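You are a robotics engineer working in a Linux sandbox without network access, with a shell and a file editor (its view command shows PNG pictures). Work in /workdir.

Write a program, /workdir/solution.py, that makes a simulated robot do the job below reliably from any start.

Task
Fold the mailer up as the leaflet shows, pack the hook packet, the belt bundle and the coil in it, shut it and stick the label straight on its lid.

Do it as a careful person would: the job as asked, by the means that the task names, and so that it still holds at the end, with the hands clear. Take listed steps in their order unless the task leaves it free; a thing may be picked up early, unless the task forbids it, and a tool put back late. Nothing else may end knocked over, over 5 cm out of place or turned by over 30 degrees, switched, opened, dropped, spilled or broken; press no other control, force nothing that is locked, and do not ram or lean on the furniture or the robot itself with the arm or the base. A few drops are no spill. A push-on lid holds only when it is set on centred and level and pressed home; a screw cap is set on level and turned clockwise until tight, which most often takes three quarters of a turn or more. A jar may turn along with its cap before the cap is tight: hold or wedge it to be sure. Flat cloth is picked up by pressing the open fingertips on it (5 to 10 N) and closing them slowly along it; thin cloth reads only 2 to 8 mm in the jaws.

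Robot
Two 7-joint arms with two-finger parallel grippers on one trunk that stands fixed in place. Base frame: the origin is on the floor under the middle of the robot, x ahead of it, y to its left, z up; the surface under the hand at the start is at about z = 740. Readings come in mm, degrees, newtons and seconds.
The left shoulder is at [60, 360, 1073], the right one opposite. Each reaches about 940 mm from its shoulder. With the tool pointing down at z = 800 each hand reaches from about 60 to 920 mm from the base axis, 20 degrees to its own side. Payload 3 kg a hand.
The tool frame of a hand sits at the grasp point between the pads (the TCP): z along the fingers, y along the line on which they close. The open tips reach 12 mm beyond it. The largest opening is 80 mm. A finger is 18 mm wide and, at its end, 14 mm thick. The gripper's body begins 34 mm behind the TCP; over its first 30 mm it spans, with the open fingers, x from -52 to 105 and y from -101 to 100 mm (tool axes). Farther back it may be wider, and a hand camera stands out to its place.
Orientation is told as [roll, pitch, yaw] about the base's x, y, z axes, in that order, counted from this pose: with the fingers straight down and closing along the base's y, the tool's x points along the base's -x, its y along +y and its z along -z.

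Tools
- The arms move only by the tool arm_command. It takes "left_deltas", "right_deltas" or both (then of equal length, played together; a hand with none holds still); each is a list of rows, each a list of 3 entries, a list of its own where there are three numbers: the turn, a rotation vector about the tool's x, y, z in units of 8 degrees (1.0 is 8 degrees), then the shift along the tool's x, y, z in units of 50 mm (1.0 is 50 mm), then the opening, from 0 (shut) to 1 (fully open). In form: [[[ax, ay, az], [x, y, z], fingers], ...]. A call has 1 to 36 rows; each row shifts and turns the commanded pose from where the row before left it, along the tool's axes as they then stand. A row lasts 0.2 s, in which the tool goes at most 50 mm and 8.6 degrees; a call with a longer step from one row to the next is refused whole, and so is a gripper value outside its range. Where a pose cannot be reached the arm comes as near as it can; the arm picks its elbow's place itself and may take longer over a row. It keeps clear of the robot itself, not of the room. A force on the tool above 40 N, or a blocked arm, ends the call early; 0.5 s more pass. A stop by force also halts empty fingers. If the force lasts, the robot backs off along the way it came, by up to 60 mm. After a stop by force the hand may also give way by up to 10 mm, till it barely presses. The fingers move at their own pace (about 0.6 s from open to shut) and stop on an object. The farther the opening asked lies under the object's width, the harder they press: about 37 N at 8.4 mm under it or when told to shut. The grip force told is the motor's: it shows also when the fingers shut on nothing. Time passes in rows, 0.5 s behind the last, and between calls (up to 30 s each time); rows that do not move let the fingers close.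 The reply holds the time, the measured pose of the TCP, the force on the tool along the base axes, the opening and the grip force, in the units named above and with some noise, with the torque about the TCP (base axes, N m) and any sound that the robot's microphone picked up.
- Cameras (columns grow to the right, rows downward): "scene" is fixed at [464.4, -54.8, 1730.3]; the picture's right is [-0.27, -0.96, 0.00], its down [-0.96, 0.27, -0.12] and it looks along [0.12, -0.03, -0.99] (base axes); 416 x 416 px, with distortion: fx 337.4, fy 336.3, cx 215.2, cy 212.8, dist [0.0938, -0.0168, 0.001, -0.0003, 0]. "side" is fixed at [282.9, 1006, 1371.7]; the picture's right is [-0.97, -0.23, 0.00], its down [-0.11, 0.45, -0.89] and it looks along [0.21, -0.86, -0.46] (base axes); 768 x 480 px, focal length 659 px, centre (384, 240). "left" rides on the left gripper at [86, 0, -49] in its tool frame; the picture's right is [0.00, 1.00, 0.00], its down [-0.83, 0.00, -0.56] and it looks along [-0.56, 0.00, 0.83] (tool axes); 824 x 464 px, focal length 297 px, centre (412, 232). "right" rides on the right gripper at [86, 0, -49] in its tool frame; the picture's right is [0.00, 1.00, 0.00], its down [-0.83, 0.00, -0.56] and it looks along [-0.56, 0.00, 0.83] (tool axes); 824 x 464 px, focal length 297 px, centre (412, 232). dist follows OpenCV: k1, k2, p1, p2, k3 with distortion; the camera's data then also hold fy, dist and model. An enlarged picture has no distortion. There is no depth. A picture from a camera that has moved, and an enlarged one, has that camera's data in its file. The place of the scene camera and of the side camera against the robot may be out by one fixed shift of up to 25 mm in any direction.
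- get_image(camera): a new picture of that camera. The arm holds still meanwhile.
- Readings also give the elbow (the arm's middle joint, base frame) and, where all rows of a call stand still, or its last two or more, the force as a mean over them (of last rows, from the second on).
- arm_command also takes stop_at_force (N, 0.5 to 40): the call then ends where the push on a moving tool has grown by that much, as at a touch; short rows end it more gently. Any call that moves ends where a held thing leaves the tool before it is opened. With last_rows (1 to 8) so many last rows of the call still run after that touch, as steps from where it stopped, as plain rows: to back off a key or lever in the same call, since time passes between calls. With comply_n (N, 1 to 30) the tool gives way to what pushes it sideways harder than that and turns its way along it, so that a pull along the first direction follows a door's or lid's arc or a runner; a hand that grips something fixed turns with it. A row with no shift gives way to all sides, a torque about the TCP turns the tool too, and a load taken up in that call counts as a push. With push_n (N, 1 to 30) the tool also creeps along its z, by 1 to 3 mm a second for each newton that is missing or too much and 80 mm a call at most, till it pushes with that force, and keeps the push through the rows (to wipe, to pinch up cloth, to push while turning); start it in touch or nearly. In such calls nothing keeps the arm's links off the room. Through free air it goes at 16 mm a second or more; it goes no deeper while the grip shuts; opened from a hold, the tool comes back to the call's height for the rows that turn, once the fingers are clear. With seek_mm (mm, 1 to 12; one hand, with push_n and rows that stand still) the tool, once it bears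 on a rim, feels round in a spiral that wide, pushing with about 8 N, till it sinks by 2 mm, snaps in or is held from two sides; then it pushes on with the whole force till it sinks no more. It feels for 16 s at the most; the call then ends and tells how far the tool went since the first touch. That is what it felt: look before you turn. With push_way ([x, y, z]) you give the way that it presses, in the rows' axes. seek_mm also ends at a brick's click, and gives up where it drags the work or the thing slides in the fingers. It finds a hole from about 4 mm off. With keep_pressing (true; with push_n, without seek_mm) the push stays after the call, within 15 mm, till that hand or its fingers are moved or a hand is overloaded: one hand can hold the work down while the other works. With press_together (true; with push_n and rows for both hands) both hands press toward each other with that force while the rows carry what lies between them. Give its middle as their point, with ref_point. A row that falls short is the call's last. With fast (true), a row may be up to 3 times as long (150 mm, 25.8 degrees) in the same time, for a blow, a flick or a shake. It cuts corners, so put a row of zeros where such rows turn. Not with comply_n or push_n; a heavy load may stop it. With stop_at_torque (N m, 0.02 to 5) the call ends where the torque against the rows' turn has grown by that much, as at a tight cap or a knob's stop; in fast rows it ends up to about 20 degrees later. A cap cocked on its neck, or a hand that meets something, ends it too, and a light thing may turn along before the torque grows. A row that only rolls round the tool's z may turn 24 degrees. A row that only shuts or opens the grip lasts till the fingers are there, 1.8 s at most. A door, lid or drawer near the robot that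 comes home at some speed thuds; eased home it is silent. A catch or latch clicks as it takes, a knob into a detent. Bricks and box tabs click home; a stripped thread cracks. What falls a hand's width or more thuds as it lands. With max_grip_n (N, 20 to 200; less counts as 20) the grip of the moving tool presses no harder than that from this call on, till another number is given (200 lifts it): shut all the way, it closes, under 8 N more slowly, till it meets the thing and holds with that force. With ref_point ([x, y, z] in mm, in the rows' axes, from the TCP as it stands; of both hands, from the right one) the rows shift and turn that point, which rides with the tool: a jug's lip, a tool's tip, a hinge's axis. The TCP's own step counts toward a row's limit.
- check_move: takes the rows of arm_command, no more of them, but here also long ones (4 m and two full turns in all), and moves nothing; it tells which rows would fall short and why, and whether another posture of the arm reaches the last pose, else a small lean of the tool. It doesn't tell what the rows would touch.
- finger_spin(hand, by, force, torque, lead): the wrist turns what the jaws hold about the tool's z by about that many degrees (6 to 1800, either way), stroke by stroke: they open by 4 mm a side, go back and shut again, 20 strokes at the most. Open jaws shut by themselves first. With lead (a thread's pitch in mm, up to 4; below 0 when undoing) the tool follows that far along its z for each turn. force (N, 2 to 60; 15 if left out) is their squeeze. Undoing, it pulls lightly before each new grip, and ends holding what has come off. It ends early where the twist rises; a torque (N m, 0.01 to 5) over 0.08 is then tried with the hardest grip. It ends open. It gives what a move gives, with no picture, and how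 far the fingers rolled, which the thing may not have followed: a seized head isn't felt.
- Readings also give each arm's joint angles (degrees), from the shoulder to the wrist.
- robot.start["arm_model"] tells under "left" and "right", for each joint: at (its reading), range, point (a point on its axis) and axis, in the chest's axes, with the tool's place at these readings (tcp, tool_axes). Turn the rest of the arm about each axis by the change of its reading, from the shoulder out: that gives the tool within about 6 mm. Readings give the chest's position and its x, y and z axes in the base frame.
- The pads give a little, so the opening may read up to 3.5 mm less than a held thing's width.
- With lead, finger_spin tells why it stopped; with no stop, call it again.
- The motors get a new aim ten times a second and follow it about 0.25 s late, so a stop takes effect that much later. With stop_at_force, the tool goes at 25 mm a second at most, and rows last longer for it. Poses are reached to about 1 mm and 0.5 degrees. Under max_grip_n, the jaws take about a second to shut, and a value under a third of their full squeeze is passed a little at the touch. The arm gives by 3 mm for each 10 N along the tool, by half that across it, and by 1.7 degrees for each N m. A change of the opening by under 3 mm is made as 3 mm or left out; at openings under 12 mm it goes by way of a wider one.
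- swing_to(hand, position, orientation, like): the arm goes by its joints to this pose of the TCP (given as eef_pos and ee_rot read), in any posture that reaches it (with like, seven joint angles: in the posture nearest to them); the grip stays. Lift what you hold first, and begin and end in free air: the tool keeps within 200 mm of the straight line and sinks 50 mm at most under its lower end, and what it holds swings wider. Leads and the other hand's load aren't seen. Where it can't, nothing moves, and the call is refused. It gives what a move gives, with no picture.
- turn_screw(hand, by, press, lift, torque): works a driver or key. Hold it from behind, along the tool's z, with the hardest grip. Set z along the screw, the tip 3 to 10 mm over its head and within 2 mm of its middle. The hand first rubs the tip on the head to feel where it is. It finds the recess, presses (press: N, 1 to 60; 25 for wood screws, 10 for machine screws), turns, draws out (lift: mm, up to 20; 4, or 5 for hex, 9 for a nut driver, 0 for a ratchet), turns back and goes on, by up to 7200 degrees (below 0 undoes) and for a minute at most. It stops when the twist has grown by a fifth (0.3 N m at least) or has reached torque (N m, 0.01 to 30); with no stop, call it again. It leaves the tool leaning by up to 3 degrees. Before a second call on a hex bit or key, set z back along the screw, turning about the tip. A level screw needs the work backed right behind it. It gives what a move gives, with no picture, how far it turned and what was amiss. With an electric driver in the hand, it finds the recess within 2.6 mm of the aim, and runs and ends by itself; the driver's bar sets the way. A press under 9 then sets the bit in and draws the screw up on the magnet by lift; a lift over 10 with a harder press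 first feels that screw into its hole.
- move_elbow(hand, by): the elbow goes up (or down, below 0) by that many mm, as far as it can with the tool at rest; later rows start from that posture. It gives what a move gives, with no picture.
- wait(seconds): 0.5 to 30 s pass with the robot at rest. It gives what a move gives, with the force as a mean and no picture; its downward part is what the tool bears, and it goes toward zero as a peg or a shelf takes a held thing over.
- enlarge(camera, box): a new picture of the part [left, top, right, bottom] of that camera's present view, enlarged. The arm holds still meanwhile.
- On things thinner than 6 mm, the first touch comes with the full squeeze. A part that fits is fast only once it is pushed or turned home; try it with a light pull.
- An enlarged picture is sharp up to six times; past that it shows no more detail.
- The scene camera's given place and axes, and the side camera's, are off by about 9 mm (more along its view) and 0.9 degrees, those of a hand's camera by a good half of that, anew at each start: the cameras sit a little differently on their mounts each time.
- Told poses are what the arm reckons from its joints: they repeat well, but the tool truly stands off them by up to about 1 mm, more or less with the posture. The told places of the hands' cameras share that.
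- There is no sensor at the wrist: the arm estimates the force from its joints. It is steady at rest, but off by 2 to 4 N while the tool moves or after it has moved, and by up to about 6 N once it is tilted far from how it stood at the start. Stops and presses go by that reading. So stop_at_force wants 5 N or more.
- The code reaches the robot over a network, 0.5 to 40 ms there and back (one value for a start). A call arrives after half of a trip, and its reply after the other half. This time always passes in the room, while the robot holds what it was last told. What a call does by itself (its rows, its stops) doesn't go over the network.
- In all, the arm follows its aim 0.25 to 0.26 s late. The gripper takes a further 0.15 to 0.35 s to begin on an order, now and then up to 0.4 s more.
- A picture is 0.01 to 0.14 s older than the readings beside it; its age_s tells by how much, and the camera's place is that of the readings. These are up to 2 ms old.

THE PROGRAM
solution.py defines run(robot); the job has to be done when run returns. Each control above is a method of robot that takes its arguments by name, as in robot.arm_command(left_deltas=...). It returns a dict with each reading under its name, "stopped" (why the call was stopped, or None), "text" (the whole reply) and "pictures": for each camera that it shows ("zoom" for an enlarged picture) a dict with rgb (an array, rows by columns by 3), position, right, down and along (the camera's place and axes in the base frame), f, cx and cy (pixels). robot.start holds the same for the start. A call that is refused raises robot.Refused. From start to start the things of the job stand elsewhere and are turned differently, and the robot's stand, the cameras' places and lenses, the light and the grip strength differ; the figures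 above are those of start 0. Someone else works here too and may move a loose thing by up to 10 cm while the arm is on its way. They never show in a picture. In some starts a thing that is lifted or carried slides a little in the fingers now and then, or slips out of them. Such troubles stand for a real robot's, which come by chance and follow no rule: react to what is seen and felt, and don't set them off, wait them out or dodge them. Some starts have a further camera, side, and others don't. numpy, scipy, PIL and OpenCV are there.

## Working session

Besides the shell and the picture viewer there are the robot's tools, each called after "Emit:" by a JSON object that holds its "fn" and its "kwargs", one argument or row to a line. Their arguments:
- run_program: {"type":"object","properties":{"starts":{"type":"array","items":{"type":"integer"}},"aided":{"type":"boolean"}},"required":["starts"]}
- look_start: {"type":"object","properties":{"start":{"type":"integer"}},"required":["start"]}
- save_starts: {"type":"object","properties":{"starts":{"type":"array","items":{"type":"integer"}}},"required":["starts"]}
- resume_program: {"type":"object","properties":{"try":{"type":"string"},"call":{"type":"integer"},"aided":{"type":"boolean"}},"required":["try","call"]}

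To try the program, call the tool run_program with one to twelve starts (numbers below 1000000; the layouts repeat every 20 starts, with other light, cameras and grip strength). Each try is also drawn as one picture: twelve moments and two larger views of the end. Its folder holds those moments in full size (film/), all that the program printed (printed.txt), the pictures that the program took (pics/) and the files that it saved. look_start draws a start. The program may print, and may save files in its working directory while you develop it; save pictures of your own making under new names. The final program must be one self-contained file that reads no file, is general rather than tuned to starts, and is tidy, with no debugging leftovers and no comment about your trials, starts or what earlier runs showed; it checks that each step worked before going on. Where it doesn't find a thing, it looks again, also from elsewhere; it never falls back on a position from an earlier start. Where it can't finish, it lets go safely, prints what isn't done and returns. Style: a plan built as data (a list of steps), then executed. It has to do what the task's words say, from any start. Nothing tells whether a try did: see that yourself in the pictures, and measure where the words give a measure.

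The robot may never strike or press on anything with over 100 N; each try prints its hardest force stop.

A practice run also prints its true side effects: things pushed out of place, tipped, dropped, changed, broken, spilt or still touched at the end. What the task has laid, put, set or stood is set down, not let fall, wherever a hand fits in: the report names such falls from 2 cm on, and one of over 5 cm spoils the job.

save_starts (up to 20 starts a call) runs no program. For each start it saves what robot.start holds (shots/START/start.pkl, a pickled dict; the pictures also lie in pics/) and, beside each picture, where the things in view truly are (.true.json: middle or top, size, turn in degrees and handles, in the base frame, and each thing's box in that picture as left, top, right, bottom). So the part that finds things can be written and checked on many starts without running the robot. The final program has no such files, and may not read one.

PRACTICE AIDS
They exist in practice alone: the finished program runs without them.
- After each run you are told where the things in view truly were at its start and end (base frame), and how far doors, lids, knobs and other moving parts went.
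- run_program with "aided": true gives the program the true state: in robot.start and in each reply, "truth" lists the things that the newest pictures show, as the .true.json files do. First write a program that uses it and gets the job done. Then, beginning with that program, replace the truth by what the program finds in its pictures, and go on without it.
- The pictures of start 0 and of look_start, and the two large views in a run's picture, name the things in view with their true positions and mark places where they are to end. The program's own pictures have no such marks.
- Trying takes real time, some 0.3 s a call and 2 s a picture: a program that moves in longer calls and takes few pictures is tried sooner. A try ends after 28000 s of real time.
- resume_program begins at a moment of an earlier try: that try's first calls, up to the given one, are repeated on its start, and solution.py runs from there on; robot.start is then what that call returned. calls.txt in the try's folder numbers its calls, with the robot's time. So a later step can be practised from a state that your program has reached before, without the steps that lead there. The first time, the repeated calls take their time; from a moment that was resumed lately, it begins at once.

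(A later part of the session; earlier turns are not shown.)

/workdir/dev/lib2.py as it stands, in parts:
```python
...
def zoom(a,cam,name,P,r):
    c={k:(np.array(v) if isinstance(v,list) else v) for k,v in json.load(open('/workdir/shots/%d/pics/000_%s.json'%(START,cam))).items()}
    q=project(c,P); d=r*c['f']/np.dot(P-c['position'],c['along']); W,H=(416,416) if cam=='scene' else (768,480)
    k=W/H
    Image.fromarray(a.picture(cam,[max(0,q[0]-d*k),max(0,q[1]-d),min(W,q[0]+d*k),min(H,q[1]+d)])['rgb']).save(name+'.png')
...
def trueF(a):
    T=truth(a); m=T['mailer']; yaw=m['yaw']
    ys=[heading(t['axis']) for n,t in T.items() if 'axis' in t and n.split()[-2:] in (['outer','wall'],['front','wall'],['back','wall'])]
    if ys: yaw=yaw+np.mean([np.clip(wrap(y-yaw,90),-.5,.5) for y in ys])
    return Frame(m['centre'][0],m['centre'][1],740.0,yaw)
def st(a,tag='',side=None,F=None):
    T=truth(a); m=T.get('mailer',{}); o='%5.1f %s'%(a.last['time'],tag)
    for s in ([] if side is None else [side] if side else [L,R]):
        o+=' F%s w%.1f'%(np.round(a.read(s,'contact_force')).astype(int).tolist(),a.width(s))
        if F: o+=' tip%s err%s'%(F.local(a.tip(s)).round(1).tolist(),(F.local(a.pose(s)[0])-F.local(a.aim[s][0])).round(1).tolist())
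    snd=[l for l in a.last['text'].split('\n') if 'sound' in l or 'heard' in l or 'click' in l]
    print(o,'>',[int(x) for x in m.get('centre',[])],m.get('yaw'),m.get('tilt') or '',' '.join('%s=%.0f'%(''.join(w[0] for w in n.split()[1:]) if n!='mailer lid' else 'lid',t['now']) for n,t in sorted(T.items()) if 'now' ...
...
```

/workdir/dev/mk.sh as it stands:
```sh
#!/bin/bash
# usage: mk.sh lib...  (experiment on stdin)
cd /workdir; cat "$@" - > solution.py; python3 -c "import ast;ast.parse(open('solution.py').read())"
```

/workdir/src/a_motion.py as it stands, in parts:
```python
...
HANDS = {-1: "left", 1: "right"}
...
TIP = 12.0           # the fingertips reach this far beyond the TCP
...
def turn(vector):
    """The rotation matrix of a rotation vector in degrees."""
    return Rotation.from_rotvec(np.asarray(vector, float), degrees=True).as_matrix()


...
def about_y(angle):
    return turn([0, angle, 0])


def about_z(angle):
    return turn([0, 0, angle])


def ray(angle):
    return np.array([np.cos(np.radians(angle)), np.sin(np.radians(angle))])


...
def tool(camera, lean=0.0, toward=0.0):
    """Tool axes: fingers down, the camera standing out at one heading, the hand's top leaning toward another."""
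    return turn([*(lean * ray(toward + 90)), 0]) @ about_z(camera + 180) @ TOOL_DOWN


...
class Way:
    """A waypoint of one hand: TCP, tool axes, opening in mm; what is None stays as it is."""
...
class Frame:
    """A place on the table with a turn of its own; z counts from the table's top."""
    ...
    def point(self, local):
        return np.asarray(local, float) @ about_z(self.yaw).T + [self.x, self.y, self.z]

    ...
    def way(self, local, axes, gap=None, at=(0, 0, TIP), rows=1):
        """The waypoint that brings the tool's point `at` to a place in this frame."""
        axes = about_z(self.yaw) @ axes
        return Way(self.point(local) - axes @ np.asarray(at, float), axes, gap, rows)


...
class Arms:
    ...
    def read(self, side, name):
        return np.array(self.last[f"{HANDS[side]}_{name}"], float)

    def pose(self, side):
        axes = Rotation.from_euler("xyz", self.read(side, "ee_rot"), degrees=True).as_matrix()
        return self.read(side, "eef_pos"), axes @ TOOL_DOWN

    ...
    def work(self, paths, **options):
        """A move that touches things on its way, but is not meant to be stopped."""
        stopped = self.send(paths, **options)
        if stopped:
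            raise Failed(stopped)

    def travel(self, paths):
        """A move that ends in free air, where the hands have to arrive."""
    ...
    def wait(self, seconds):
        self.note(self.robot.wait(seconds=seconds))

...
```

Emit:
{"fn": "run_program", "kwargs": {
  "starts": [0],
  "aided": true
}}

```text
start 0: the program ran to its end; ended at 27 s after 19 calls; force stops 0; side effects: none; picture: runs/031_start0/film.png
truly, at the start (base frame, mm): mailer middle [458.0, -29.0, 741.0], turned -102.0 degrees; hook packet middle [670.0, 162.0, 748.0], turned -180.0 degrees; mailer inside top [462.0, -30.0, 743.0], turned -102.0 degrees; belt bundle middle [433.0, 276.0, 748.0], turned 98.0 degrees; coil middle [629.0, 254.0, 748.0], turned -105.0 degrees; label middle [618.0, -351.0, 815.0], turned -90.0 degrees; mailer left inner wall middle [501.0, 179.0, 741.0], turned to 0.0 degrees (shut 90.0, open 0.0); mailer right back ear middle [518.0, -168.0, 741.0], turned to 0.0 degrees (shut 90.0, open 0.0); mailer right wall top middle [422.0, -202.0, 741.0], turned to 0.0 degrees (shut 90.0, open 0.0); mailer right outer wall middle [430.0, -164.0, 741.0], turned to -0.0 degrees (shut 90.0, open 0.0); mailer left wall top middle [494.0, 143.0, 741.0], turned to 0.0 degrees (shut 90.0, open 0.0); mailer right inner wall middle [414.0, -238.0, 741.0], turned to 0.0 degrees (shut 90.0, open 0.0); mailer right lid wing middle [605.0, -180.0, 741.0], turned to 0.0 degrees (shut 90.0, open 0.0); mailer left outer wall middle [486.0, 106.0, 741.0], turned to -0.0 degrees (shut 90.0, open 0.0); mailer right front ear middle [347.0, -133.0, 741.0], turned to -0.0 degrees (shut 90.0, open 0.0); mailer left front ear middle [398.0, 110.0, 741.0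], turned to -0.0 degrees (shut 90.0, open 0.0)
truly, at the end (base frame, mm): mailer middle [463.0, -29.0, 742.0], turned -103.0 degrees; hook packet middle [670.0, 162.0, 748.0], turned -180.0 degrees; mailer inside top [467.0, -30.0, 743.0], turned -103.0 degrees; belt bundle middle [433.0, 276.0, 748.0], turned 98.0 degrees; coil middle [629.0, 254.0, 748.0], turned -105.0 degrees; label middle [618.0, -351.0, 815.0], turned -90.0 degrees; mailer right outer wall middle [431.0, -164.0, 742.0], turned to 0.5 degrees (shut 90.0, open 0.0); mailer right wall top middle [423.0, -201.0, 742.0], turned to -0.0 degrees (shut 90.0, open 0.0); mailer right front ear middle [350.0, -130.0, 744.0], turned to 0.0 degrees (shut 90.0, open 0.0); mailer front wall middle [377.0, -9.0, 744.0], turned to 4.8 degrees (shut 90.0, open 0.0); mailer right back ear middle [519.0, -170.0, 742.0], turned to 0.8 degrees (shut 90.0, open 0.0); mailer left front ear middle [406.0, 111.0, 744.0], turned to 0.0 degrees (shut 90.0, open 0.0); mailer right inner wall middle [414.0, -237.0, 742.0], turned to -0.0 degrees (shut 90.0, open 0.0); mailer back wall middle [549.0, -49.0, 741.0], turned to 0.0 degrees (shut 90.0, open 0.0); mailer right lid wing middle [607.0, -184.0, 742.0], turned to 0.6 degrees (shut 90.0, open 0.0); mailer left outer wall middle [494.0, 105.0, 742.0], turned to 0.0 degrees (shut 90.0, open 0.0)
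truly, parts that move: mailer left inner wall turns from 90 (shut) to 0 (open) degrees: 0 at the start, 0 to 0 on the way, 0 at the end; mailer right back ear turns from 90 (shut) to 0 (open) degrees: 0 at the start, 0 to 0.8 on the way, 0.8 at the end; mailer right wall top turns from 90 (shut) to 0 (open) degrees: 0 at the start, 0 to 0 on the way, -0 at the end; mailer right outer wall turns from 90 (shut) to 0 (open) degrees: -0 at the start, -0 to 1.1 on the way, 0.5 at the end; mailer left wall top turns from 90 (shut) to 0 (open) degrees: 0 at the start, 0 to 0 on the way, -0 at the end; mailer right inner wall turns from 90 (shut) to 0 (open) degrees: 0 at the start, 0 to 0 on the way, -0 at the end; mailer right lid wing turns from 90 (shut) to 0 (open) degrees: 0 at the start, 0 to 0.6 on the way, 0.6 at the end; mailer left outer wall turns from 90 (shut) to 0 (open) degrees: -0 at the start, -0 to -0 on the way, 0 at the end
  7.8 hold F[-4, -4, 26] w79.8 tip[89.9, 0.6, 2.3] err[0.0, 0.0, 0.0] > [458, -29, 741] -102.0  
  9.6 down F[0, 0, 0] w29.9 tip[-65.4, -137.4, 0.2] err[-0.4, -0.2, 0.2] > [458, -29, 741] -102.0  
None
 10.5 touch F[-7, 3, 1] w29.4 tip[-65.1, -132.7, 0.0] err[-0.4, -3.6, 0.0] F[-3, -4, 27] w79.8 tip[89.5, 1.3, 2.4] err[-0.5, 0.7, 0.1] > [459, -29, 741] -102.0  
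 11.6 reseat F[-7, 3, 2] w29.2 tip[-65.5, -131.4, 2.7] err[-0.6, -2.8, -0.1] > [460, -29, 741] -102.0  fw=4
 12.6 reseat F[-7, 2, 0] w29.4 tip[-64.9, -130.7, 5.3] err[-0.1, -2.3, -0.4] > [461, -29, 741] -103.0  fw=8
 13.5 reseat F[-5, 3, 1] w29.4 tip[-65.6, -129.4, 5.3] err[-0.2, -2.4, -0.4] > [461, -29, 741] -103.0  fw=8
 14.6 reseat F[-6, 2, 2] w29.9 tip[-67.5, -127.5, 5.3] err[-1.0, -1.8, -0.4] > [461, -29, 741] -103.0  
 15.7 16 F[-5, 3, 0] w30.1 tip[-67.4, -127.5, 7.0] err[-0.8, -1.9, -1.2] > [461, -29, 741] -103.0  fw=4
 16.5 25 F[-6, 2, 0] w29.9 tip[-68.1, -125.2, 16.0] err[-1.4, -2.8, -2.2] > [462, -29, 742] -103.0  fw=11
 17.2 35 F[-8, 5, -1] w30.1 tip[-68.2, -120.2, 26.6] err[-1.6, -3.2, -1.9] > [464, -30, 743] -104.0 1 fw=18
 18.1 50 F[-1, 1, 1] w29.9 tip[-66.4, -107.3, 41.2] err[0.2, 0.6, -0.4] > [464, -30, 741] -104.0  fw=5
 19.0 65 F[-1, 0, 0] w29.9 tip[-66.8, -92.6, 51.3] err[-0.2, 0.3, 0.2] > [464, -29, 741] -103.0  fw=5
 27.4 rest > [463, -29, 742] -103.0  fw=5
```

```bash
cd /workdir; cat > src/b_tmp.py <<'E'

def prise_way(F, hinge, out, camera, angle, heel, gap, sink):
    """Hand across a flat panel: the inner finger's heel stands `heel` mm outside the crease; the hand leans by `angle`."""
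    axes = tool(camera, angle, out + 180)
    inward = np.sign(axes[:2, 1] @ -ray(out))
    return F.way([*(np.asarray(hinge) + ray(out) * heel), 3 - sink], axes, gap, at=(0, inward * (gap / 2 + 14), TIP))
def prise(a,s,F,hinge,out,camera,w,top=38,sink=7):
    g=w-14
    P=lambda ang,gap,sk: prise_way(F,hinge,out,camera,ang,-1,gap,sk)
    a.travel({s:[P(-2.5,g+8,-100),P(-2.5,g+8,-6)]})
    a.work({s:[replace(P(-2.5,g+8,0),rows=2),replace(P(-2.5,g+8,3),rows=2)]}); st(a,'down',s,F)
    a.work({s:[replace(P(-2.5,g+8,sink),rows=2)]}); st(a,'press',s,F)
    a.work({s:[replace(P(-2.5,g-3,sink),rows=4)]}); st(a,'squeeze',s,F); print(a.read(s,'gripper_force'))
    for t in (5,15,25,top):
        a.work({s:[replace(P(t,g-3,sink),rows=3)]}); st(a,t,s,F)
    a.wait(4); st(a,'held',s,F); print(a.read(s,'gripper_force'))
    a.work({s:[replace(P(top*.6,g-3,sink),rows=3)]}); st(a,'back',s,F)
    a.work({s:[replace(P(top*.6,g+12,0),rows=4),P(top*.6,g+12,-60)]}); st(a,'free',s,F)
E
dev/mk.sh src/a_motion.py src/b_tmp.py dev/lib2.py <<'E'
def exp(a):
    F=Frame(458,-29,740.4,-101.7)
    prise(a,L,F,(-45,-54),-90,180,67.7)
    zoom(a,'side','a',F.point((0,0,30)),150)
    F=trueF(a); F.z=740.4
    a.travel({L:[F.way((-100,0,150),tool(180))]})
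    prise(a,L,F,(-179,0),180,-90,68.5)
    zoom(a,'side','b',F.point((0,0,30)),150)
E
```

```text
(no output)
```

Emit:
{"fn": "run_program", "kwargs": {
  "starts": [0],
  "aided": true
}}

```text
start 0: the program ran to its end; ended at 8 s after 4 calls; force stops 1, the hardest at 40 N; side effects: sample box front is still touched; picture: runs/032_start0/film.png
truly, at the start (base frame, mm): mailer middle [458.0, -29.0, 741.0], turned -102.0 degrees; hook packet middle [670.0, 162.0, 748.0], turned -180.0 degrees; mailer inside top [462.0, -30.0, 743.0], turned -102.0 degrees; belt bundle middle [433.0, 276.0, 748.0], turned 98.0 degrees; coil middle [629.0, 254.0, 748.0], turned -105.0 degrees; label middle [618.0, -351.0, 815.0], turned -90.0 degrees; mailer left inner wall middle [501.0, 179.0, 741.0], turned to 0.0 degrees (shut 90.0, open 0.0); mailer right back ear middle [518.0, -168.0, 741.0], turned to 0.0 degrees (shut 90.0, open 0.0); mailer right wall top middle [422.0, -202.0, 741.0], turned to 0.0 degrees (shut 90.0, open 0.0); mailer right outer wall middle [430.0, -164.0, 741.0], turned to -0.0 degrees (shut 90.0, open 0.0); mailer left wall top middle [494.0, 143.0, 741.0], turned to 0.0 degrees (shut 90.0, open 0.0); mailer right inner wall middle [414.0, -238.0, 741.0], turned to 0.0 degrees (shut 90.0, open 0.0); mailer right lid wing middle [605.0, -180.0, 741.0], turned to 0.0 degrees (shut 90.0, open 0.0); mailer left outer wall middle [486.0, 106.0, 741.0], turned to -0.0 degrees (shut 90.0, open 0.0); mailer right front ear middle [347.0, -133.0, 741.0], turned to -0.0 degrees (shut 90.0, open 0.0); mailer left front ear middle [398.0, 110.0, 741.0], turned to -0.0 degrees (shut 90.0, open 0.0)
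truly, at the end (base frame, mm): mailer middle [459.0, -31.0, 741.0], turned -102.0 degrees; hook packet middle [670.0, 162.0, 748.0], turned -180.0 degrees; mailer inside top [462.0, -32.0, 743.0], turned -102.0 degrees; belt bundle middle [433.0, 276.0, 748.0], turned 98.0 degrees; coil middle [629.0, 254.0, 748.0], turned -105.0 degrees; label middle [618.0, -351.0, 815.0], turned -90.0 degrees; mailer front wall middle [372.0, -13.0, 741.0], turned to 0.0 degrees (shut 90.0, open 0.0); mailer left front ear middle [399.0, 108.0, 742.0], turned to 0.1 degrees (shut 90.0, open 0.0); mailer left outer wall middle [487.0, 104.0, 742.0], turned to 0.0 degrees (shut 90.0, open 0.0); mailer left wall top middle [495.0, 141.0, 742.0], turned to -0.0 degrees (shut 90.0, open 0.0); mailer right front ear middle [348.0, -134.0, 742.0], turned to 0.2 degrees (shut 90.0, open 0.0); mailer back wall middle [545.0, -49.0, 741.0], turned to 0.0 degrees (shut 90.0, open 0.0); mailer left inner wall middle [503.0, 178.0, 742.0], turned to -0.0 degrees (shut 90.0, open 0.0); mailer left back ear middle [569.0, 72.0, 742.0], turned to 0.0 degrees (shut 90.0, open 0.0); mailer right outer wall middle [430.0, -166.0, 742.0], turned to 0.0 degrees (shut 90.0, open 0.0); mailer right wall top middle [422.0, -203.0, 742.0], turned to -0.0 degrees (shut 90.0, open 0.0)
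truly, parts that move: mailer left inner wall turns from 90 (shut) to 0 (open) degrees: 0 at the start, 0 to 0 on the way, -0 at the end; mailer right back ear turns from 90 (shut) to 0 (open) degrees: 0 at the start, 0 to 0 on the way, 0 at the end; mailer right wall top turns from 90 (shut) to 0 (open) degrees: 0 at the start, 0 to 0 on the way, -0 at the end; mailer right outer wall turns from 90 (shut) to 0 (open) degrees: -0 at the start, -0 to -0 on the way, 0 at the end; mailer left wall top turns from 90 (shut) to 0 (open) degrees: 0 at the start, 0 to 0 on the way, -0 at the end; mailer right inner wall turns from 90 (shut) to 0 (open) degrees: 0 at the start, 0 to 0 on the way, 0 at the end; mailer right lid wing turns from 90 (shut) to 0 (open) degrees: 0 at the start, 0 to 0 on the way, 0 at the end; mailer left outer wall turns from 90 (shut) to 0 (open) degrees: -0 at the start, -0 to -0 on the way, 0 at the end
  6.2 down F[-2, 2, 8] w62.1 tip[-44.8, -98.2, 1.5] err[0.2, -0.3, 3.5] > [458, -29, 741] -102.0  
  7.1 press F[-4, 5, 19] w62.1 tip[-44.8, -98.2, 1.4] err[0.2, -0.3, 7.4] > [458, -29, 741] -102.0  
FAILED stopped in row 3 (left hand): the force on the tool passed its limit at 40 N (the readings are from after the stop); the commanded pose is now the measured one
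```

```bash
cd /workdir; python3 - <<'E'
s=open('src/b_tmp.py').read()
a=s.index("    a.work({s:[replace(P(-2.5,g+8,0)"); b=s.index("    for t in")
s=s[:a]+"""    a.work({s:[replace(P(-2.5,g+8,0),rows=2),replace(P(-2.5,g+8,2),rows=2)]}); st(a,'down',s,F)
    a.work({s:[replace(P(-2.5,g+k,2),rows=2) for k in (4.5,1,-2.5)]}); st(a,'close',s,F); print(a.read(s,'gripper_force'))
    a.work({s:[replace(P(-2.5,g-2.5,sink),rows=2)]}); st(a,'press',s,F); print(a.read(s,'gripper_force'))
    a.work({s:[replace(P(-2.5,g-6,sink),rows=4)]}); st(a,'squeeze',s,F); print(a.read(s,'gripper_force'))
"""+s[b:].replace('g-3','g-6')
open('src/b_tmp.py','w').write(s)
E
dev/mk.sh src/a_motion.py src/b_tmp.py dev/lib2.py <<'E'
def exp(a):
    F=Frame(458,-29,740.4,-101.7)
    prise(a,L,F,(-45,-54),-90,180,67.7)
    zoom(a,'side','a',F.point((0,0,30)),150)
    F=trueF(a); F.z=740.4
    a.travel({L:[F.way((-100,0,150),tool(180))]})
    prise(a,L,F,(-179,0),180,-90,68.5)
    zoom(a,'side','b',F.point((0,0,30)),150)
E
```

```text
(no output)
```

Emit:
{"fn": "run_program", "kwargs": {
  "starts": [0],
  "aided": true
}}

```text
start 0: the program ran to its end; ended at 11 s after 6 calls; force stops 1, the hardest at 40 N; side effects: sample box front is still touched; picture: runs/033_start0/film.png
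truly, at the start (base frame, mm): mailer middle [458.0, -29.0, 741.0], turned -102.0 degrees; hook packet middle [670.0, 162.0, 748.0], turned -180.0 degrees; mailer inside top [462.0, -30.0, 743.0], turned -102.0 degrees; belt bundle middle [433.0, 276.0, 748.0], turned 98.0 degrees; coil middle [629.0, 254.0, 748.0], turned -105.0 degrees; label middle [618.0, -351.0, 815.0], turned -90.0 degrees; mailer left inner wall middle [501.0, 179.0, 741.0], turned to 0.0 degrees (shut 90.0, open 0.0); mailer right back ear middle [518.0, -168.0, 741.0], turned to 0.0 degrees (shut 90.0, open 0.0); mailer right wall top middle [422.0, -202.0, 741.0], turned to 0.0 degrees (shut 90.0, open 0.0); mailer right outer wall middle [430.0, -164.0, 741.0], turned to -0.0 degrees (shut 90.0, open 0.0); mailer left wall top middle [494.0, 143.0, 741.0], turned to 0.0 degrees (shut 90.0, open 0.0); mailer right inner wall middle [414.0, -238.0, 741.0], turned to 0.0 degrees (shut 90.0, open 0.0); mailer right lid wing middle [605.0, -180.0, 741.0], turned to 0.0 degrees (shut 90.0, open 0.0); mailer left outer wall middle [486.0, 106.0, 741.0], turned to -0.0 degrees (shut 90.0, open 0.0); mailer right front ear middle [347.0, -133.0, 741.0], turned to -0.0 degrees (shut 90.0, open 0.0); mailer left front ear middle [398.0, 110.0, 741.0], turned to -0.0 degrees (shut 90.0, open 0.0)
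truly, at the end (base frame, mm): mailer middle [465.0, -32.0, 742.0], turned -102.0 degrees; hook packet middle [670.0, 162.0, 748.0], turned -180.0 degrees; mailer inside top [469.0, -33.0, 743.0], turned -102.0 degrees; belt bundle middle [433.0, 276.0, 748.0], turned 98.0 degrees; coil middle [629.0, 254.0, 748.0], turned -105.0 degrees; label middle [618.0, -351.0, 815.0], turned -90.0 degrees; mailer front wall middle [379.0, -14.0, 742.0], turned to -0.1 degrees (shut 90.0, open 0.0); mailer left front ear middle [406.0, 107.0, 742.0], turned to 0.2 degrees (shut 90.0, open 0.0); mailer left outer wall middle [494.0, 103.0, 742.0], turned to 0.1 degrees (shut 90.0, open 0.0); mailer left wall top middle [502.0, 140.0, 742.0], turned to -0.0 degrees (shut 90.0, open 0.0); mailer right front ear middle [354.0, -135.0, 742.0], turned to 0.3 degrees (shut 90.0, open 0.0); mailer back wall middle [552.0, -51.0, 742.0], turned to -0.0 degrees (shut 90.0, open 0.0); mailer left inner wall middle [510.0, 176.0, 742.0], turned to -0.0 degrees (shut 90.0, open 0.0); mailer left back ear middle [576.0, 71.0, 742.0], turned to 0.0 degrees (shut 90.0, open 0.0); mailer right outer wall middle [437.0, -167.0, 742.0], turned to 0.1 degrees (shut 90.0, open 0.0); mailer right wall top middle [429.0, -204.0, 742.0], turned to -0.0 degrees (shut 90.0, open 0.0)
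truly, parts that move: mailer left inner wall turns from 90 (shut) to 0 (open) degrees: 0 at the start, 0 to 0 on the way, -0 at the end; mailer right back ear turns from 90 (shut) to 0 (open) degrees: 0 at the start, 0 to 0 on the way, 0 at the end; mailer right wall top turns from 90 (shut) to 0 (open) degrees: 0 at the start, 0 to 0 on the way, -0 at the end; mailer right outer wall turns from 90 (shut) to 0 (open) degrees: -0 at the start, -0 to 0.1 on the way, 0.1 at the end; mailer left wall top turns from 90 (shut) to 0 (open) degrees: 0 at the start, 0 to 0 on the way, -0 at the end; mailer right inner wall turns from 90 (shut) to 0 (open) degrees: 0 at the start, 0 to 0 on the way, 0 at the end; mailer right lid wing turns from 90 (shut) to 0 (open) degrees: 0 at the start, 0 to 0 on the way, 0 at the end; mailer left outer wall turns from 90 (shut) to 0 (open) degrees: -0 at the start, -0 to 0.1 on the way, 0.1 at the end
  6.2 down F[-2, 1, 5] w62.1 tip[-45.2, -98.1, 1.6] err[-0.1, -0.3, 2.6] > [458, -29, 741] -102.0  
  8.1 close F[-3, 1, 7] w50.8 tip[-45.0, -92.5, 1.8] err[0.0, 0.0, 2.5] > [462, -31, 742] -102.0  
0.5
  9.1 press F[-5, 5, 20] w50.8 tip[-45.0, -92.5, 1.6] err[0.0, 0.0, 7.3] > [462, -31, 742] -102.0  
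0.7
 10.4 squeeze F[-10, 6, 22] w50.1 tip[-45.0, -92.6, 1.6] err[0.0, -1.7, 7.3] > [462, -31, 742] -102.0  
8.5
FAILED stopped in row 3 (left hand): the force on the tool passed its limit at 40 N (the readings are from after the stop); the commanded pose is now the measured one
```

```bash
cd /workdir; sed -i 's/top=38,sink=7/top=38,sink=4/' src/b_tmp.py
dev/mk.sh src/a_motion.py src/b_tmp.py dev/lib2.py <<'E'
def exp(a):
    F=Frame(458,-29,740.4,-101.7)
    for args in [((-45,-54),-90,180,67.7),((-179,0),180,-90,68.5),((-92,186),180,-90,60)]:
        try: prise(a,L,F,*args)
        except Failed as f: print(f); st(a,'stop',L,F)
        p,ax=a.pose(L); a.travel({L:[Way(p+[0,0,100],gap=70)]}); st(a,'up')
        F=trueF(a); F.z=740.4
    zoom(a,'side','b',F.point((0,50,30)),200)
E
```

```text
(no output)
```

Emit:
{"fn": "run_program", "kwargs": {
  "starts": [0],
  "aided": true
}}

```text
start 0: the program ran to its end; ended at 72 s after 40 calls; force stops 0; side effects: none; picture: runs/034_start0/film.png
truly, at the start (base frame, mm): mailer middle [458.0, -29.0, 741.0], turned -102.0 degrees; hook packet middle [670.0, 162.0, 748.0], turned -180.0 degrees; mailer inside top [462.0, -30.0, 743.0], turned -102.0 degrees; belt bundle middle [433.0, 276.0, 748.0], turned 98.0 degrees; coil middle [629.0, 254.0, 748.0], turned -105.0 degrees; label middle [618.0, -351.0, 815.0], turned -90.0 degrees; mailer left inner wall middle [501.0, 179.0, 741.0], turned to 0.0 degrees (shut 90.0, open 0.0); mailer right back ear middle [518.0, -168.0, 741.0], turned to 0.0 degrees (shut 90.0, open 0.0); mailer right wall top middle [422.0, -202.0, 741.0], turned to 0.0 degrees (shut 90.0, open 0.0); mailer right outer wall middle [430.0, -164.0, 741.0], turned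 to -0.0 degrees (shut 90.0, open 0.0); mailer left wall top middle [494.0, 143.0, 741.0], turned to 0.0 degrees (shut 90.0, open 0.0); mailer right inner wall middle [414.0, -238.0, 741.0], turned to 0.0 degrees (shut 90.0, open 0.0); mailer right lid wing middle [605.0, -180.0, 741.0], turned to 0.0 degrees (shut 90.0, open 0.0); mailer left outer wall middle [486.0, 106.0, 741.0], turned to -0.0 degrees (shut 90.0, open 0.0); mailer right front ear middle [347.0, -133.0, 741.0], turned to -0.0 degrees (shut 90.0, open 0.0); mailer left front ear middle [398.0, 110.0, 741.0], turned to -0.0 degrees (shut 90.0, open 0.0)
truly, at the end (base frame, mm): mailer middle [464.0, -45.0, 742.0], turned -103.0 degrees; hook packet middle [670.0, 162.0, 748.0], turned -180.0 degrees; mailer inside top [468.0, -46.0, 743.0], turned -103.0 degrees; belt bundle middle [433.0, 276.0, 748.0], turned 98.0 degrees; coil middle [629.0, 254.0, 748.0], turned -105.0 degrees; label middle [618.0, -351.0, 815.0], turned -90.0 degrees; mailer left lid wing middle [661.0, 30.0, 742.0], turned to -0.0 degrees (shut 90.0, open 0.0); mailer left back ear middle [576.0, 56.0, 742.0], turned to 0.2 degrees (shut 90.0, open 0.0); mailer lid middle [635.0, -85.0, 742.0], turned to -0.0 degrees (shut 90.0, open 0.0); mailer tuck flap middle [716.0, -104.0, 742.0], turned to 0.1 degrees (shut 90.0, open 0.0); mailer back wall middle [550.0, -65.0, 742.0], turned to -0.0 degrees (shut 90.0, open 0.0); mailer left outer wall middle [495.0, 89.0, 742.0], turned to 0.0 degrees (shut 90.0, open 0.0); mailer left wall top middle [503.0, 126.0, 742.0], turned to -0.2 degrees (shut 90.0, open 0.0); mailer left inner wall middle [512.0, 162.0, 742.0], turned to 0.2 degrees (shut 90.0, open 0.0); mailer right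 back ear middle [521.0, -186.0, 742.0], turned to 0.0 degrees (shut 90.0, open 0.0); mailer right outer wall middle [433.0, -180.0, 742.0], turned to 0.0 degrees (shut 90.0, open 0.0)
truly, parts that move: mailer left inner wall turns from 90 (shut) to 0 (open) degrees: 0 at the start, 0 to 6.1 on the way, 0.2 at the end; mailer right back ear turns from 90 (shut) to 0 (open) degrees: 0 at the start, 0 to 0 on the way, 0 at the end; mailer right wall top turns from 90 (shut) to 0 (open) degrees: 0 at the start, 0 to 0 on the way, 0 at the end; mailer right outer wall turns from 90 (shut) to 0 (open) degrees: -0 at the start, -0 to 0.1 on the way, 0 at the end; mailer left wall top turns from 90 (shut) to 0 (open) degrees: 0 at the start, -0.4 to 0 on the way, -0.2 at the end; mailer right inner wall turns from 90 (shut) to 0 (open) degrees: 0 at the start, 0 to 0 on the way, 0 at the end; mailer right lid wing turns from 90 (shut) to 0 (open) degrees: 0 at the start, 0 to 0 on the way, 0 at the end; mailer left outer wall turns from 90 (shut) to 0 (open) degrees: -0 at the start, -0 to 0.1 on the way, 0 at the end
k F[0, -2, 10] w46.7 tip[-44.5, -86.9, 16.5] err[0.5, 0.9, 2.9] > [467, -32, 742] -102.0  
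 23.0 free F[0, -1, 0] w65.8 tip[-45.1, -96.5, 81.3] err[-0.1, -0.3, 0.2] > [469, -32, 742] -102.0  
 24.5 up > [469, -32, 742] -102.0  
 30.4 down F[-3, 1, 8] w62.8 tip[-223.2, -0.0, 1.8] err[0.1, -0.1, 2.8] > [469, -32, 742] -102.0  
 32.1 close F[1, 3, 6] w51.8 tip[-218.7, 0.5, 1.8] err[-0.7, 0.5, 2.6] > [469, -34, 741] -102.0  
0.1
 33.0 press F[-2, 5, 12] w51.8 tip[-218.7, 0.5, 1.7] err[-0.7, 0.5, 4.5] > [469, -34, 742] -102.0  
0.1
 34.4 squeeze F[1, 6, 11] w50.8 tip[-218.6, 0.7, 1.7] err[-2.4, 0.7, 4.4] > [469, -34, 742] -102.0  
6.9
 35.5 5 F[-1, 4, 8] w50.6 tip[-215.8, 0.5, 5.9] err[0.2, 0.5, 3.6] > [469, -37, 742] -102.0  liw=6
 36.6 15 F[1, 3, 6] w48.3 tip[-214.4, 0.6, 11.9] err[0.4, 0.6, 3.0] > [468, -36, 742] -102.0  
 37.8 25 F[2, 2, 6] w48.3 tip[-212.3, 0.4, 18.0] err[0.3, 0.4, 2.9] > [468, -36, 742] -102.0  
 39.1 38 F[4, 2, 6] w47.8 tip[-207.5, 1.0, 25.2] err[0.6, 1.0, 2.7] > [468, -36, 742] -102.0  
 43.6 held F[3, 2, 6] w47.8 tip[-207.4, 0.9, 25.2] err[0.6, 0.9, 2.7] > [468, -36, 742] -102.0  
0.1
 45.0 back F[2, -1, 6] w48.5 tip[-211.9, 0.5, 16.9] err[1.3, 0.4, 3.1] > [467, -37, 741] -102.0  
 47.1 free F[0, -1, -2] w66.5 tip[-221.3, -0.2, 80.9] err[0.2, -0.2, -0.4] > [467, -39, 742] -102.0  
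 48.6 up > [467, -39, 742] -102.0  
 53.1 down F[-3, 2, 7] w54.5 tip[-131.2, 186.0, 1.7] err[0.8, 0.0, 2.5] > [467, -39, 742] -102.0  
 55.0 close F[-1, 3, 7] w43.7 tip[-127.4, 186.5, 1.8] err[-0.8, 0.4, 2.4] > [466, -40, 742] -102.0  
0.1
 56.0 press F[0, 3, 9] w43.7 tip[-127.4, 186.5, 1.8] err[-0.8, 0.4, 4.4] > [466, -40, 742] -102.0  
0.0
 57.3 squeeze F[0, 3, 8] w40.5 tip[-126.0, 186.9, 1.7] err[-1.1, 0.8, 4.2] > [465, -42, 742] -103.0  
3.3
 58.5 5 F[0, 3, 5] w39.3 tip[-123.9, 186.7, 5.1] err[0.9, 0.7, 3.2] > [465, -44, 742] -103.0  
 59.6 15 F[1, 2, 4] w39.3 tip[-123.2, 186.6, 11.0] err[0.6, 0.6, 3.2] > [465, -44, 742] -103.0  
 60.7 25 F[1, 1, 3] w39.1 tip[-120.9, 186.6, 16.6] err[0.9, 0.6, 3.3] > [465, -44, 742] -103.0  
 62.0 38 F[1, 1, 5] w39.1 tip[-116.5, 186.7, 22.9] err[1.3, 0.7, 3.0] > [465, -44, 742] -103.0  
 66.5 held F[1, 1, 5] w39.1 tip[-116.5, 186.7, 22.9] err[1.3, 0.7, 3.0] > [465, -44, 742] -103.0  
0.0
 67.9 back F[0, 0, 6] w39.3 tip[-120.7, 186.7, 15.2] err[1.6, 0.6, 3.1] > [465, -44, 742] -103.0  
 70.0 free F[0, -1, -1] w58.2 tip[-129.9, 185.8, 79.0] err[0.8, -0.2, -0.6] > [464, -45, 742] -103.0  
 71.5 up > [464, -45, 742] -103.0
```

```bash
cd /workdir
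cat > src/b_model.py <<'E'


# ---------------------------------------------------------------- the mailer

CARD = 3.0
HALF_DEPTH = 54.0    # from the middle of the base to the creases of the front and back walls
WALL = 69.0


def both_halves(points):
    """The outline that is made of these points and their mirror images across the middle line."""
    return points + [(-u, v) for u, v in points[::-1]]


def panels():
    """Each panel of the flat blank as (parent, heading away from its crease, the crease's distance, outline).

    The mailer's frame has its origin under the middle of the base, u to the right and v toward the lid."""
    corner = [(67.5 + 20 * np.cos(a), 271 + 20 * np.sin(a)) for a in np.radians([0, 22, 45, 68, 90])]
    notch = [(11 * np.cos(a), -122 + 11 * np.sin(a)) for a in np.radians([0, 35, 70])]
    ear = [(100, 58), (150, 58), (150, 105), (125, 119), (100, 121)]
    table = {
        "base": (None, 0, 0, both_halves([(103, -54), (103, 54)])),
        "front": ("base", -90, 54, both_halves([(100, -54), (100, -122)] + notch)),
        "back": ("base", 90, 54, both_halves([(100, 54), (100, 123)])),
        "lid": ("back", 90, 123, both_halves([(92, 123), (92, 228)])),
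        "flap": ("lid", 90, 228, both_halves([(87.5, 228)] + corner)),
    }
    for side in HANDS:
        for name, parent, reach, outline in [
            ("wing", "lid", 92, [(92, 127), (112, 135), (133, 149), (152, 171), (152, 202), (92, 223)]),
            ("front ear", "front", 100, [(u, -v) for u, v in ear]),
            ("back ear", "back", 100, ear),
            ("outer", "base", 103, [(103, -55.5), (172, -55.5), (172, 55.5), (103, 55.5)]),
            ("top", ("outer", side), 172, [(172, -51), (179, -51), (179, 51), (172, 51)]),
            ("inner", ("top", side), 179, [(179, -51), (247.5, -48), (247.5, 48), (179, 51)]),
        ]:
            table[name, side] = (parent, 90 - 90 * side, reach, [(side * u, v) for u, v in outline])
    return table


PANELS = panels()


def folded(panel, folds):
    """Rotation and shift that take a panel's points from the flat blank to where these folds put them."""
    parent, outward, reach, _ = PANELS[panel]
    if parent is None:
        return np.eye(3), np.zeros(3)
    rotation, shift = folded(parent, folds)
    crease = np.array([*(reach * ray(outward)), CARD / 2])
    own = turn([*(folds.get(panel, 0.0) * ray(outward - 90)), 0])
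    return rotation @ own, rotation @ (crease - own @ crease) + shift


def panel_point(panel, flat, folds):
    """Where a point (u, v, height over the middle of the card) of a panel lies in the mailer's frame."""
    rotation, shift = folded(panel, folds)
    return (np.asarray(flat, float) + [0, 0, CARD / 2]) @ rotation.T + shift


def pinch(panel, flat, inward, camera, folds):
    """Fingertip place and tool axes of a pinch on a panel; the headings are those in the flat blank."""
    x, z = np.array([*ray(camera), 0]), np.array([*ray(inward), 0])
    return panel_point(panel, [*flat, 0], folds), folded(panel, folds)[0] @ np.column_stack([x, np.cross(z, x), z])
E
cat > dev/e2.py <<'E'
def prise(a,F):
    T=tool(180+90)   # camera toward the robot
    T=tool(-90)
    stop=lambda d,z: F.way((106,222+d,z),tool(-90,10,-90),0,at=(9,0,TIP))
    def push(x,z,lean=0,rows=1): return F.way((80,-122+x,z),tool(-90,lean,-90),0,at=(-9,0,TIP),rows=rows)
    a.travel({L:[push(-10,110)],R:[stop(8,110)]})
    a.travel({L:[push(-8,5)],R:[stop(8,5)]})
    a.work({L:[push(-6,-1)],R:[stop(6,-1)]}); st(a,'down',0,F)
    a.work({L:[push(4,-1,rows=3)],R:[stop(-3,-1)]}); st(a,'touch',0,F)
    a.work({L:[push(4.5,8,rows=2),push(6,17,rows=2)]}); st(a,'P1',0,F)
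    a.wait(1.5); st(a,'held',L,F)
    a.work({L:[push(3,10,rows=2),push(-2,8,rows=3),push(-6,7,rows=2)]}); st(a,'rel',L,F)
    a.work({L:[push(-6,-1),push(4,0,rows=3)]}); st(a,'touch',L,F)
    for t in (15,25,35,45,55,65):
        x,z=68*(1-np.cos(np.radians(t))),68*np.sin(np.radians(t))
        a.work({L:[push(x+5,z-np.interp(t,[15,35,65],[6,9,12]),min(t-10,15),rows=2)]}); st(a,t,L,F)
    a.wait(4)
    a.travel({L:[push(0,35,15),push(-20,35,15),push(-20,130,0)],R:[Way(),stop(8,5),stop(8,130)]}); st(a,'rest')
E
dev/mk.sh src/a_motion.py src/b_model.py dev/lib2.py dev/e2.py <<'E'
def exp(a):
    F=Frame(458,-29,740.4,-101.7)
    prise(a,F)
E
```

```text
(no output)
```

Emit:
{"fn": "run_program", "kwargs": {
  "starts": [0],
  "aided": true
}}

```text
start 0: the program ran to its end; ended at 26 s after 16 calls; force stops 0; side effects: none; picture: runs/035_start0/film.png
truly, at the start (base frame, mm): mailer middle [458.0, -29.0, 741.0], turned -102.0 degrees; hook packet middle [670.0, 162.0, 748.0], turned -180.0 degrees; mailer inside top [462.0, -30.0, 743.0], turned -102.0 degrees; belt bundle middle [433.0, 276.0, 748.0], turned 98.0 degrees; coil middle [629.0, 254.0, 748.0], turned -105.0 degrees; label middle [618.0, -351.0, 815.0], turned -90.0 degrees; mailer left inner wall middle [501.0, 179.0, 741.0], turned to 0.0 degrees (shut 90.0, open 0.0); mailer right back ear middle [518.0, -168.0, 741.0], turned to 0.0 degrees (shut 90.0, open 0.0); mailer right wall top middle [422.0, -202.0, 741.0], turned to 0.0 degrees (shut 90.0, open 0.0); mailer right outer wall middle [430.0, -164.0, 741.0], turned to -0.0 degrees (shut 90.0, open 0.0); mailer left wall top middle [494.0, 143.0, 741.0], turned to 0.0 degrees (shut 90.0, open 0.0); mailer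 right inner wall middle [414.0, -238.0, 741.0], turned to 0.0 degrees (shut 90.0, open 0.0); mailer right lid wing middle [605.0, -180.0, 741.0], turned to 0.0 degrees (shut 90.0, open 0.0); mailer left outer wall middle [486.0, 106.0, 741.0], turned to -0.0 degrees (shut 90.0, open 0.0); mailer right front ear middle [347.0, -133.0, 741.0], turned to -0.0 degrees (shut 90.0, open 0.0); mailer left front ear middle [398.0, 110.0, 741.0], turned to -0.0 degrees (shut 90.0, open 0.0)
truly, at the end (base frame, mm): mailer middle [466.0, -28.0, 742.0], turned -102.0 degrees; hook packet middle [670.0, 162.0, 748.0], turned -180.0 degrees; mailer inside top [470.0, -29.0, 743.0], turned -102.0 degrees; belt bundle middle [433.0, 276.0, 748.0], turned 98.0 degrees; coil middle [629.0, 254.0, 748.0], turned -105.0 degrees; label middle [618.0, -351.0, 815.0], turned -90.0 degrees; mailer right lid wing middle [613.0, -180.0, 742.0], turned to 0.0 degrees (shut 90.0, open 0.0); mailer right front ear middle [355.0, -131.0, 742.0], turned to -0.0 degrees (shut 90.0, open 0.0); mailer front wall middle [380.0, -9.0, 742.0], turned to 0.2 degrees (shut 90.0, open 0.0); mailer tuck flap middle [719.0, -83.0, 742.0], turned to 0.2 degrees (shut 90.0, open 0.0); mailer lid middle [638.0, -65.0, 742.0], turned to 0.0 degrees (shut 90.0, open 0.0); label feeder middle [656.0, -352.0, 777.0], turned -90.0 degrees; mailer right back ear middle [525.0, -168.0, 742.0], turned to 0.1 degrees (shut 90.0, open 0.0); mailer right outer wall middle [437.0, -163.0, 742.0], turned to 0.0 degrees (shut 90.0, open 0.0); mailer back wall middle [553.0, -47.0, 742.0], turned to -0.1 degrees (shut 90.0, open 0.0); mailer right wall top middle [429.0, -200.0, 742.0], turned to 0.0 degrees (shut 90.0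, open 0.0)
truly, parts that move: mailer left inner wall turns from 90 (shut) to 0 (open) degrees: 0 at the start, 0 to 0 on the way, 0 at the end; mailer right back ear turns from 90 (shut) to 0 (open) degrees: 0 at the start, 0 to 0.1 on the way, 0.1 at the end; mailer right wall top turns from 90 (shut) to 0 (open) degrees: 0 at the start, 0 to 0 on the way, 0 at the end; mailer right outer wall turns from 90 (shut) to 0 (open) degrees: -0 at the start, -0 to -0 on the way, 0 at the end; mailer left wall top turns from 90 (shut) to 0 (open) degrees: 0 at the start, 0 to 0 on the way, 0 at the end; mailer right inner wall turns from 90 (shut) to 0 (open) degrees: 0 at the start, 0 to 0 on the way, 0 at the end; mailer right lid wing turns from 90 (shut) to 0 (open) degrees: 0 at the start, -0.4 to 0.3 on the way, 0 at the end; mailer left outer wall turns from 90 (shut) to 0 (open) degrees: -0 at the start, -0 to -0 on the way, -0 at the end
  5.5 down F[-1, 0, 0] w0.0 tip[80.0, -137.3, -0.9] err[0.0, -0.3, 0.1] F[0, 0, 0] w0.0 tip[105.5, 236.7, 0.9] err[-0.5, -0.1, 0.3] > [458, -29, 741] -102.0  
  6.7 touch F[-20, 6, 6] w0.0 tip[80.0, -135.5, -0.8] err[0.0, -8.4, 0.2] F[1, 0, 0] w0.0 tip[105.8, 227.7, 1.1] err[-0.2, -0.1, 0.5] > [456, -28, 741] -102.0  
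  8.0 P1 F[-8, 2, 0] w0.0 tip[80.1, -128.4, 15.6] err[0.1, -3.3, -1.4] F[7, 0, 0] w0.0 tip[106.7, 230.6, 1.6] err[0.7, 2.7, 1.0] > [461, -30, 747] -102.0 3 bw=2
 10.0 held F[-8, 2, 0] w0.0 tip[80.0, -128.2, 15.7] err[0.0, -3.1, -1.3] > [461, -30, 747] -102.0 3 bw=2
 11.9 rel F[0, 0, 0] w0.0 tip[79.8, -137.2, 6.6] err[-0.2, -0.2, -0.4] > [457, -28, 742] -102.0  
 13.3 touch F[-18, 8, 3] w0.0 tip[80.0, -135.5, -0.9] err[0.0, -8.4, -0.9] > [457, -28, 742] -102.0  
 14.2 15 F[-9, 2, 0] w0.0 tip[80.9, -127.6, 10.0] err[0.9, -3.9, -0.8] > [462, -29, 745] -102.0 2 
 15.3 25 F[-11, 4, 0] w0.0 tip[80.7, -124.5, 17.7] err[0.7, -5.0, -1.2] > [465, -30, 747] -102.0 5 bw=4 fw=2 lid=2
 16.3 35 F[-14, 4, 2] w0.0 tip[81.1, -120.2, 26.9] err[1.1, -6.7, -0.8] > [467, -31, 748] -102.0 6 bw=6 fw=6
 17.2 45 F[-2, 1, -1] w0.0 tip[80.3, -106.0, 35.5] err[0.3, -0.2, -0.2] > [466, -28, 742] -102.0  
 18.1 55 F[-2, 1, -1] w0.0 tip[79.9, -97.7, 41.4] err[-0.1, -1.0, -1.0] > [466, -28, 742] -102.0  
 19.1 65 F[-2, 1, -1] w0.0 tip[80.6, -87.1, 46.4] err[0.6, -0.6, -0.9] > [466, -28, 742] -102.0  
 26.1 rest > [466, -28, 742] -102.0
```

```bash
cd /workdir; cat > dev/e2.py <<'E'
def prise(a,F,s=L,u=60):
    stop=lambda d,z: F.way((-s*106,222+d,z),tool(-90,12,-90),0,at=(9,0,TIP))
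    def P(first,second,rows=1):
        (x1,z1),(x2,z2)=first,second; spread=44*s*-1
        axes=about_z(np.degrees(np.arctan((x2-x1)/spread)))@about_y(-np.degrees(np.arctan((z2-z1)/spread)))@tool(-90)
        return F.way((-s*u,-122+(x1+x2)/2,(z1+z2)/2),axes,30,at=(-9,0,TIP),rows=rows)
    a.travel({s:[P((-9,110),(-14,110))],-s:[stop(8,110)]})
    a.travel({s:[P((-7,5),(-12,5))],-s:[stop(8,5)]})
    a.work({s:[P((-5,-1),(-10,-1))],-s:[stop(6,-1.5)]}); st(a,'down',0,F)
    a.work({s:[P((4,-1),(-4,-1),3)],-s:[stop(-3,-1.5)]}); st(a,'touch',0,F)
    for q in [P((4.5,20),(-3,20),3),P((4.5,20),(-3,5),3),P((4.5,20),(6,5),3),P((-3,20),(6,5),3),P((0,24),(10,22),3)]:
        a.work({s:[q]}); st(a,'step',s,F)
    for t in (30,40,50,60,66):
        x,z=68*(1-np.cos(np.radians(t))),68*np.sin(np.radians(t))
        x+=np.interp(t,[30,50],[8,4]); z=max(22,z-15)
        a.work({s:[P((x-8,z),(x,z),2)]}); st(a,t,s,F)
    a.wait(4)
    a.travel({s:[P((0,30),(5,30)),P((-20,35),(-20,35)),P((-20,130),(-20,130))],-s:[Way(),stop(8,5),stop(8,130)]}); st(a,'rest')
E
dev/mk.sh src/a_motion.py src/b_model.py dev/lib2.py dev/e2.py <<'E'
def exp(a):
    F=Frame(458,-29,740.4,-101.7)
    # shift to canonical by caging
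    T=lambda F,s,d,z: F.way((s*(150+14+d),s*(55.5+9+d),z),tool(-90),0)
    a.travel({s:[T(F,s,8,110)] for s in HANDS})
    a.travel({s:[T(F,s,8,5)] for s in HANDS})
    a.work({s:[T(F,s,6,.6),T(F,s,0,.6)] for s in HANDS}); st(a,'cage',0,F)
    G=Frame(475,0,740.4,-90)
    a.work({s:[replace(T(G,s,0,.6),rows=6)] for s in HANDS}); st(a,'moved',0,G)
    a.travel({s:[T(G,s,5,1),T(G,s,5,120)] for s in HANDS}); st(a,'up')
    prise(a,G)
E
```

```text
(no output)
```

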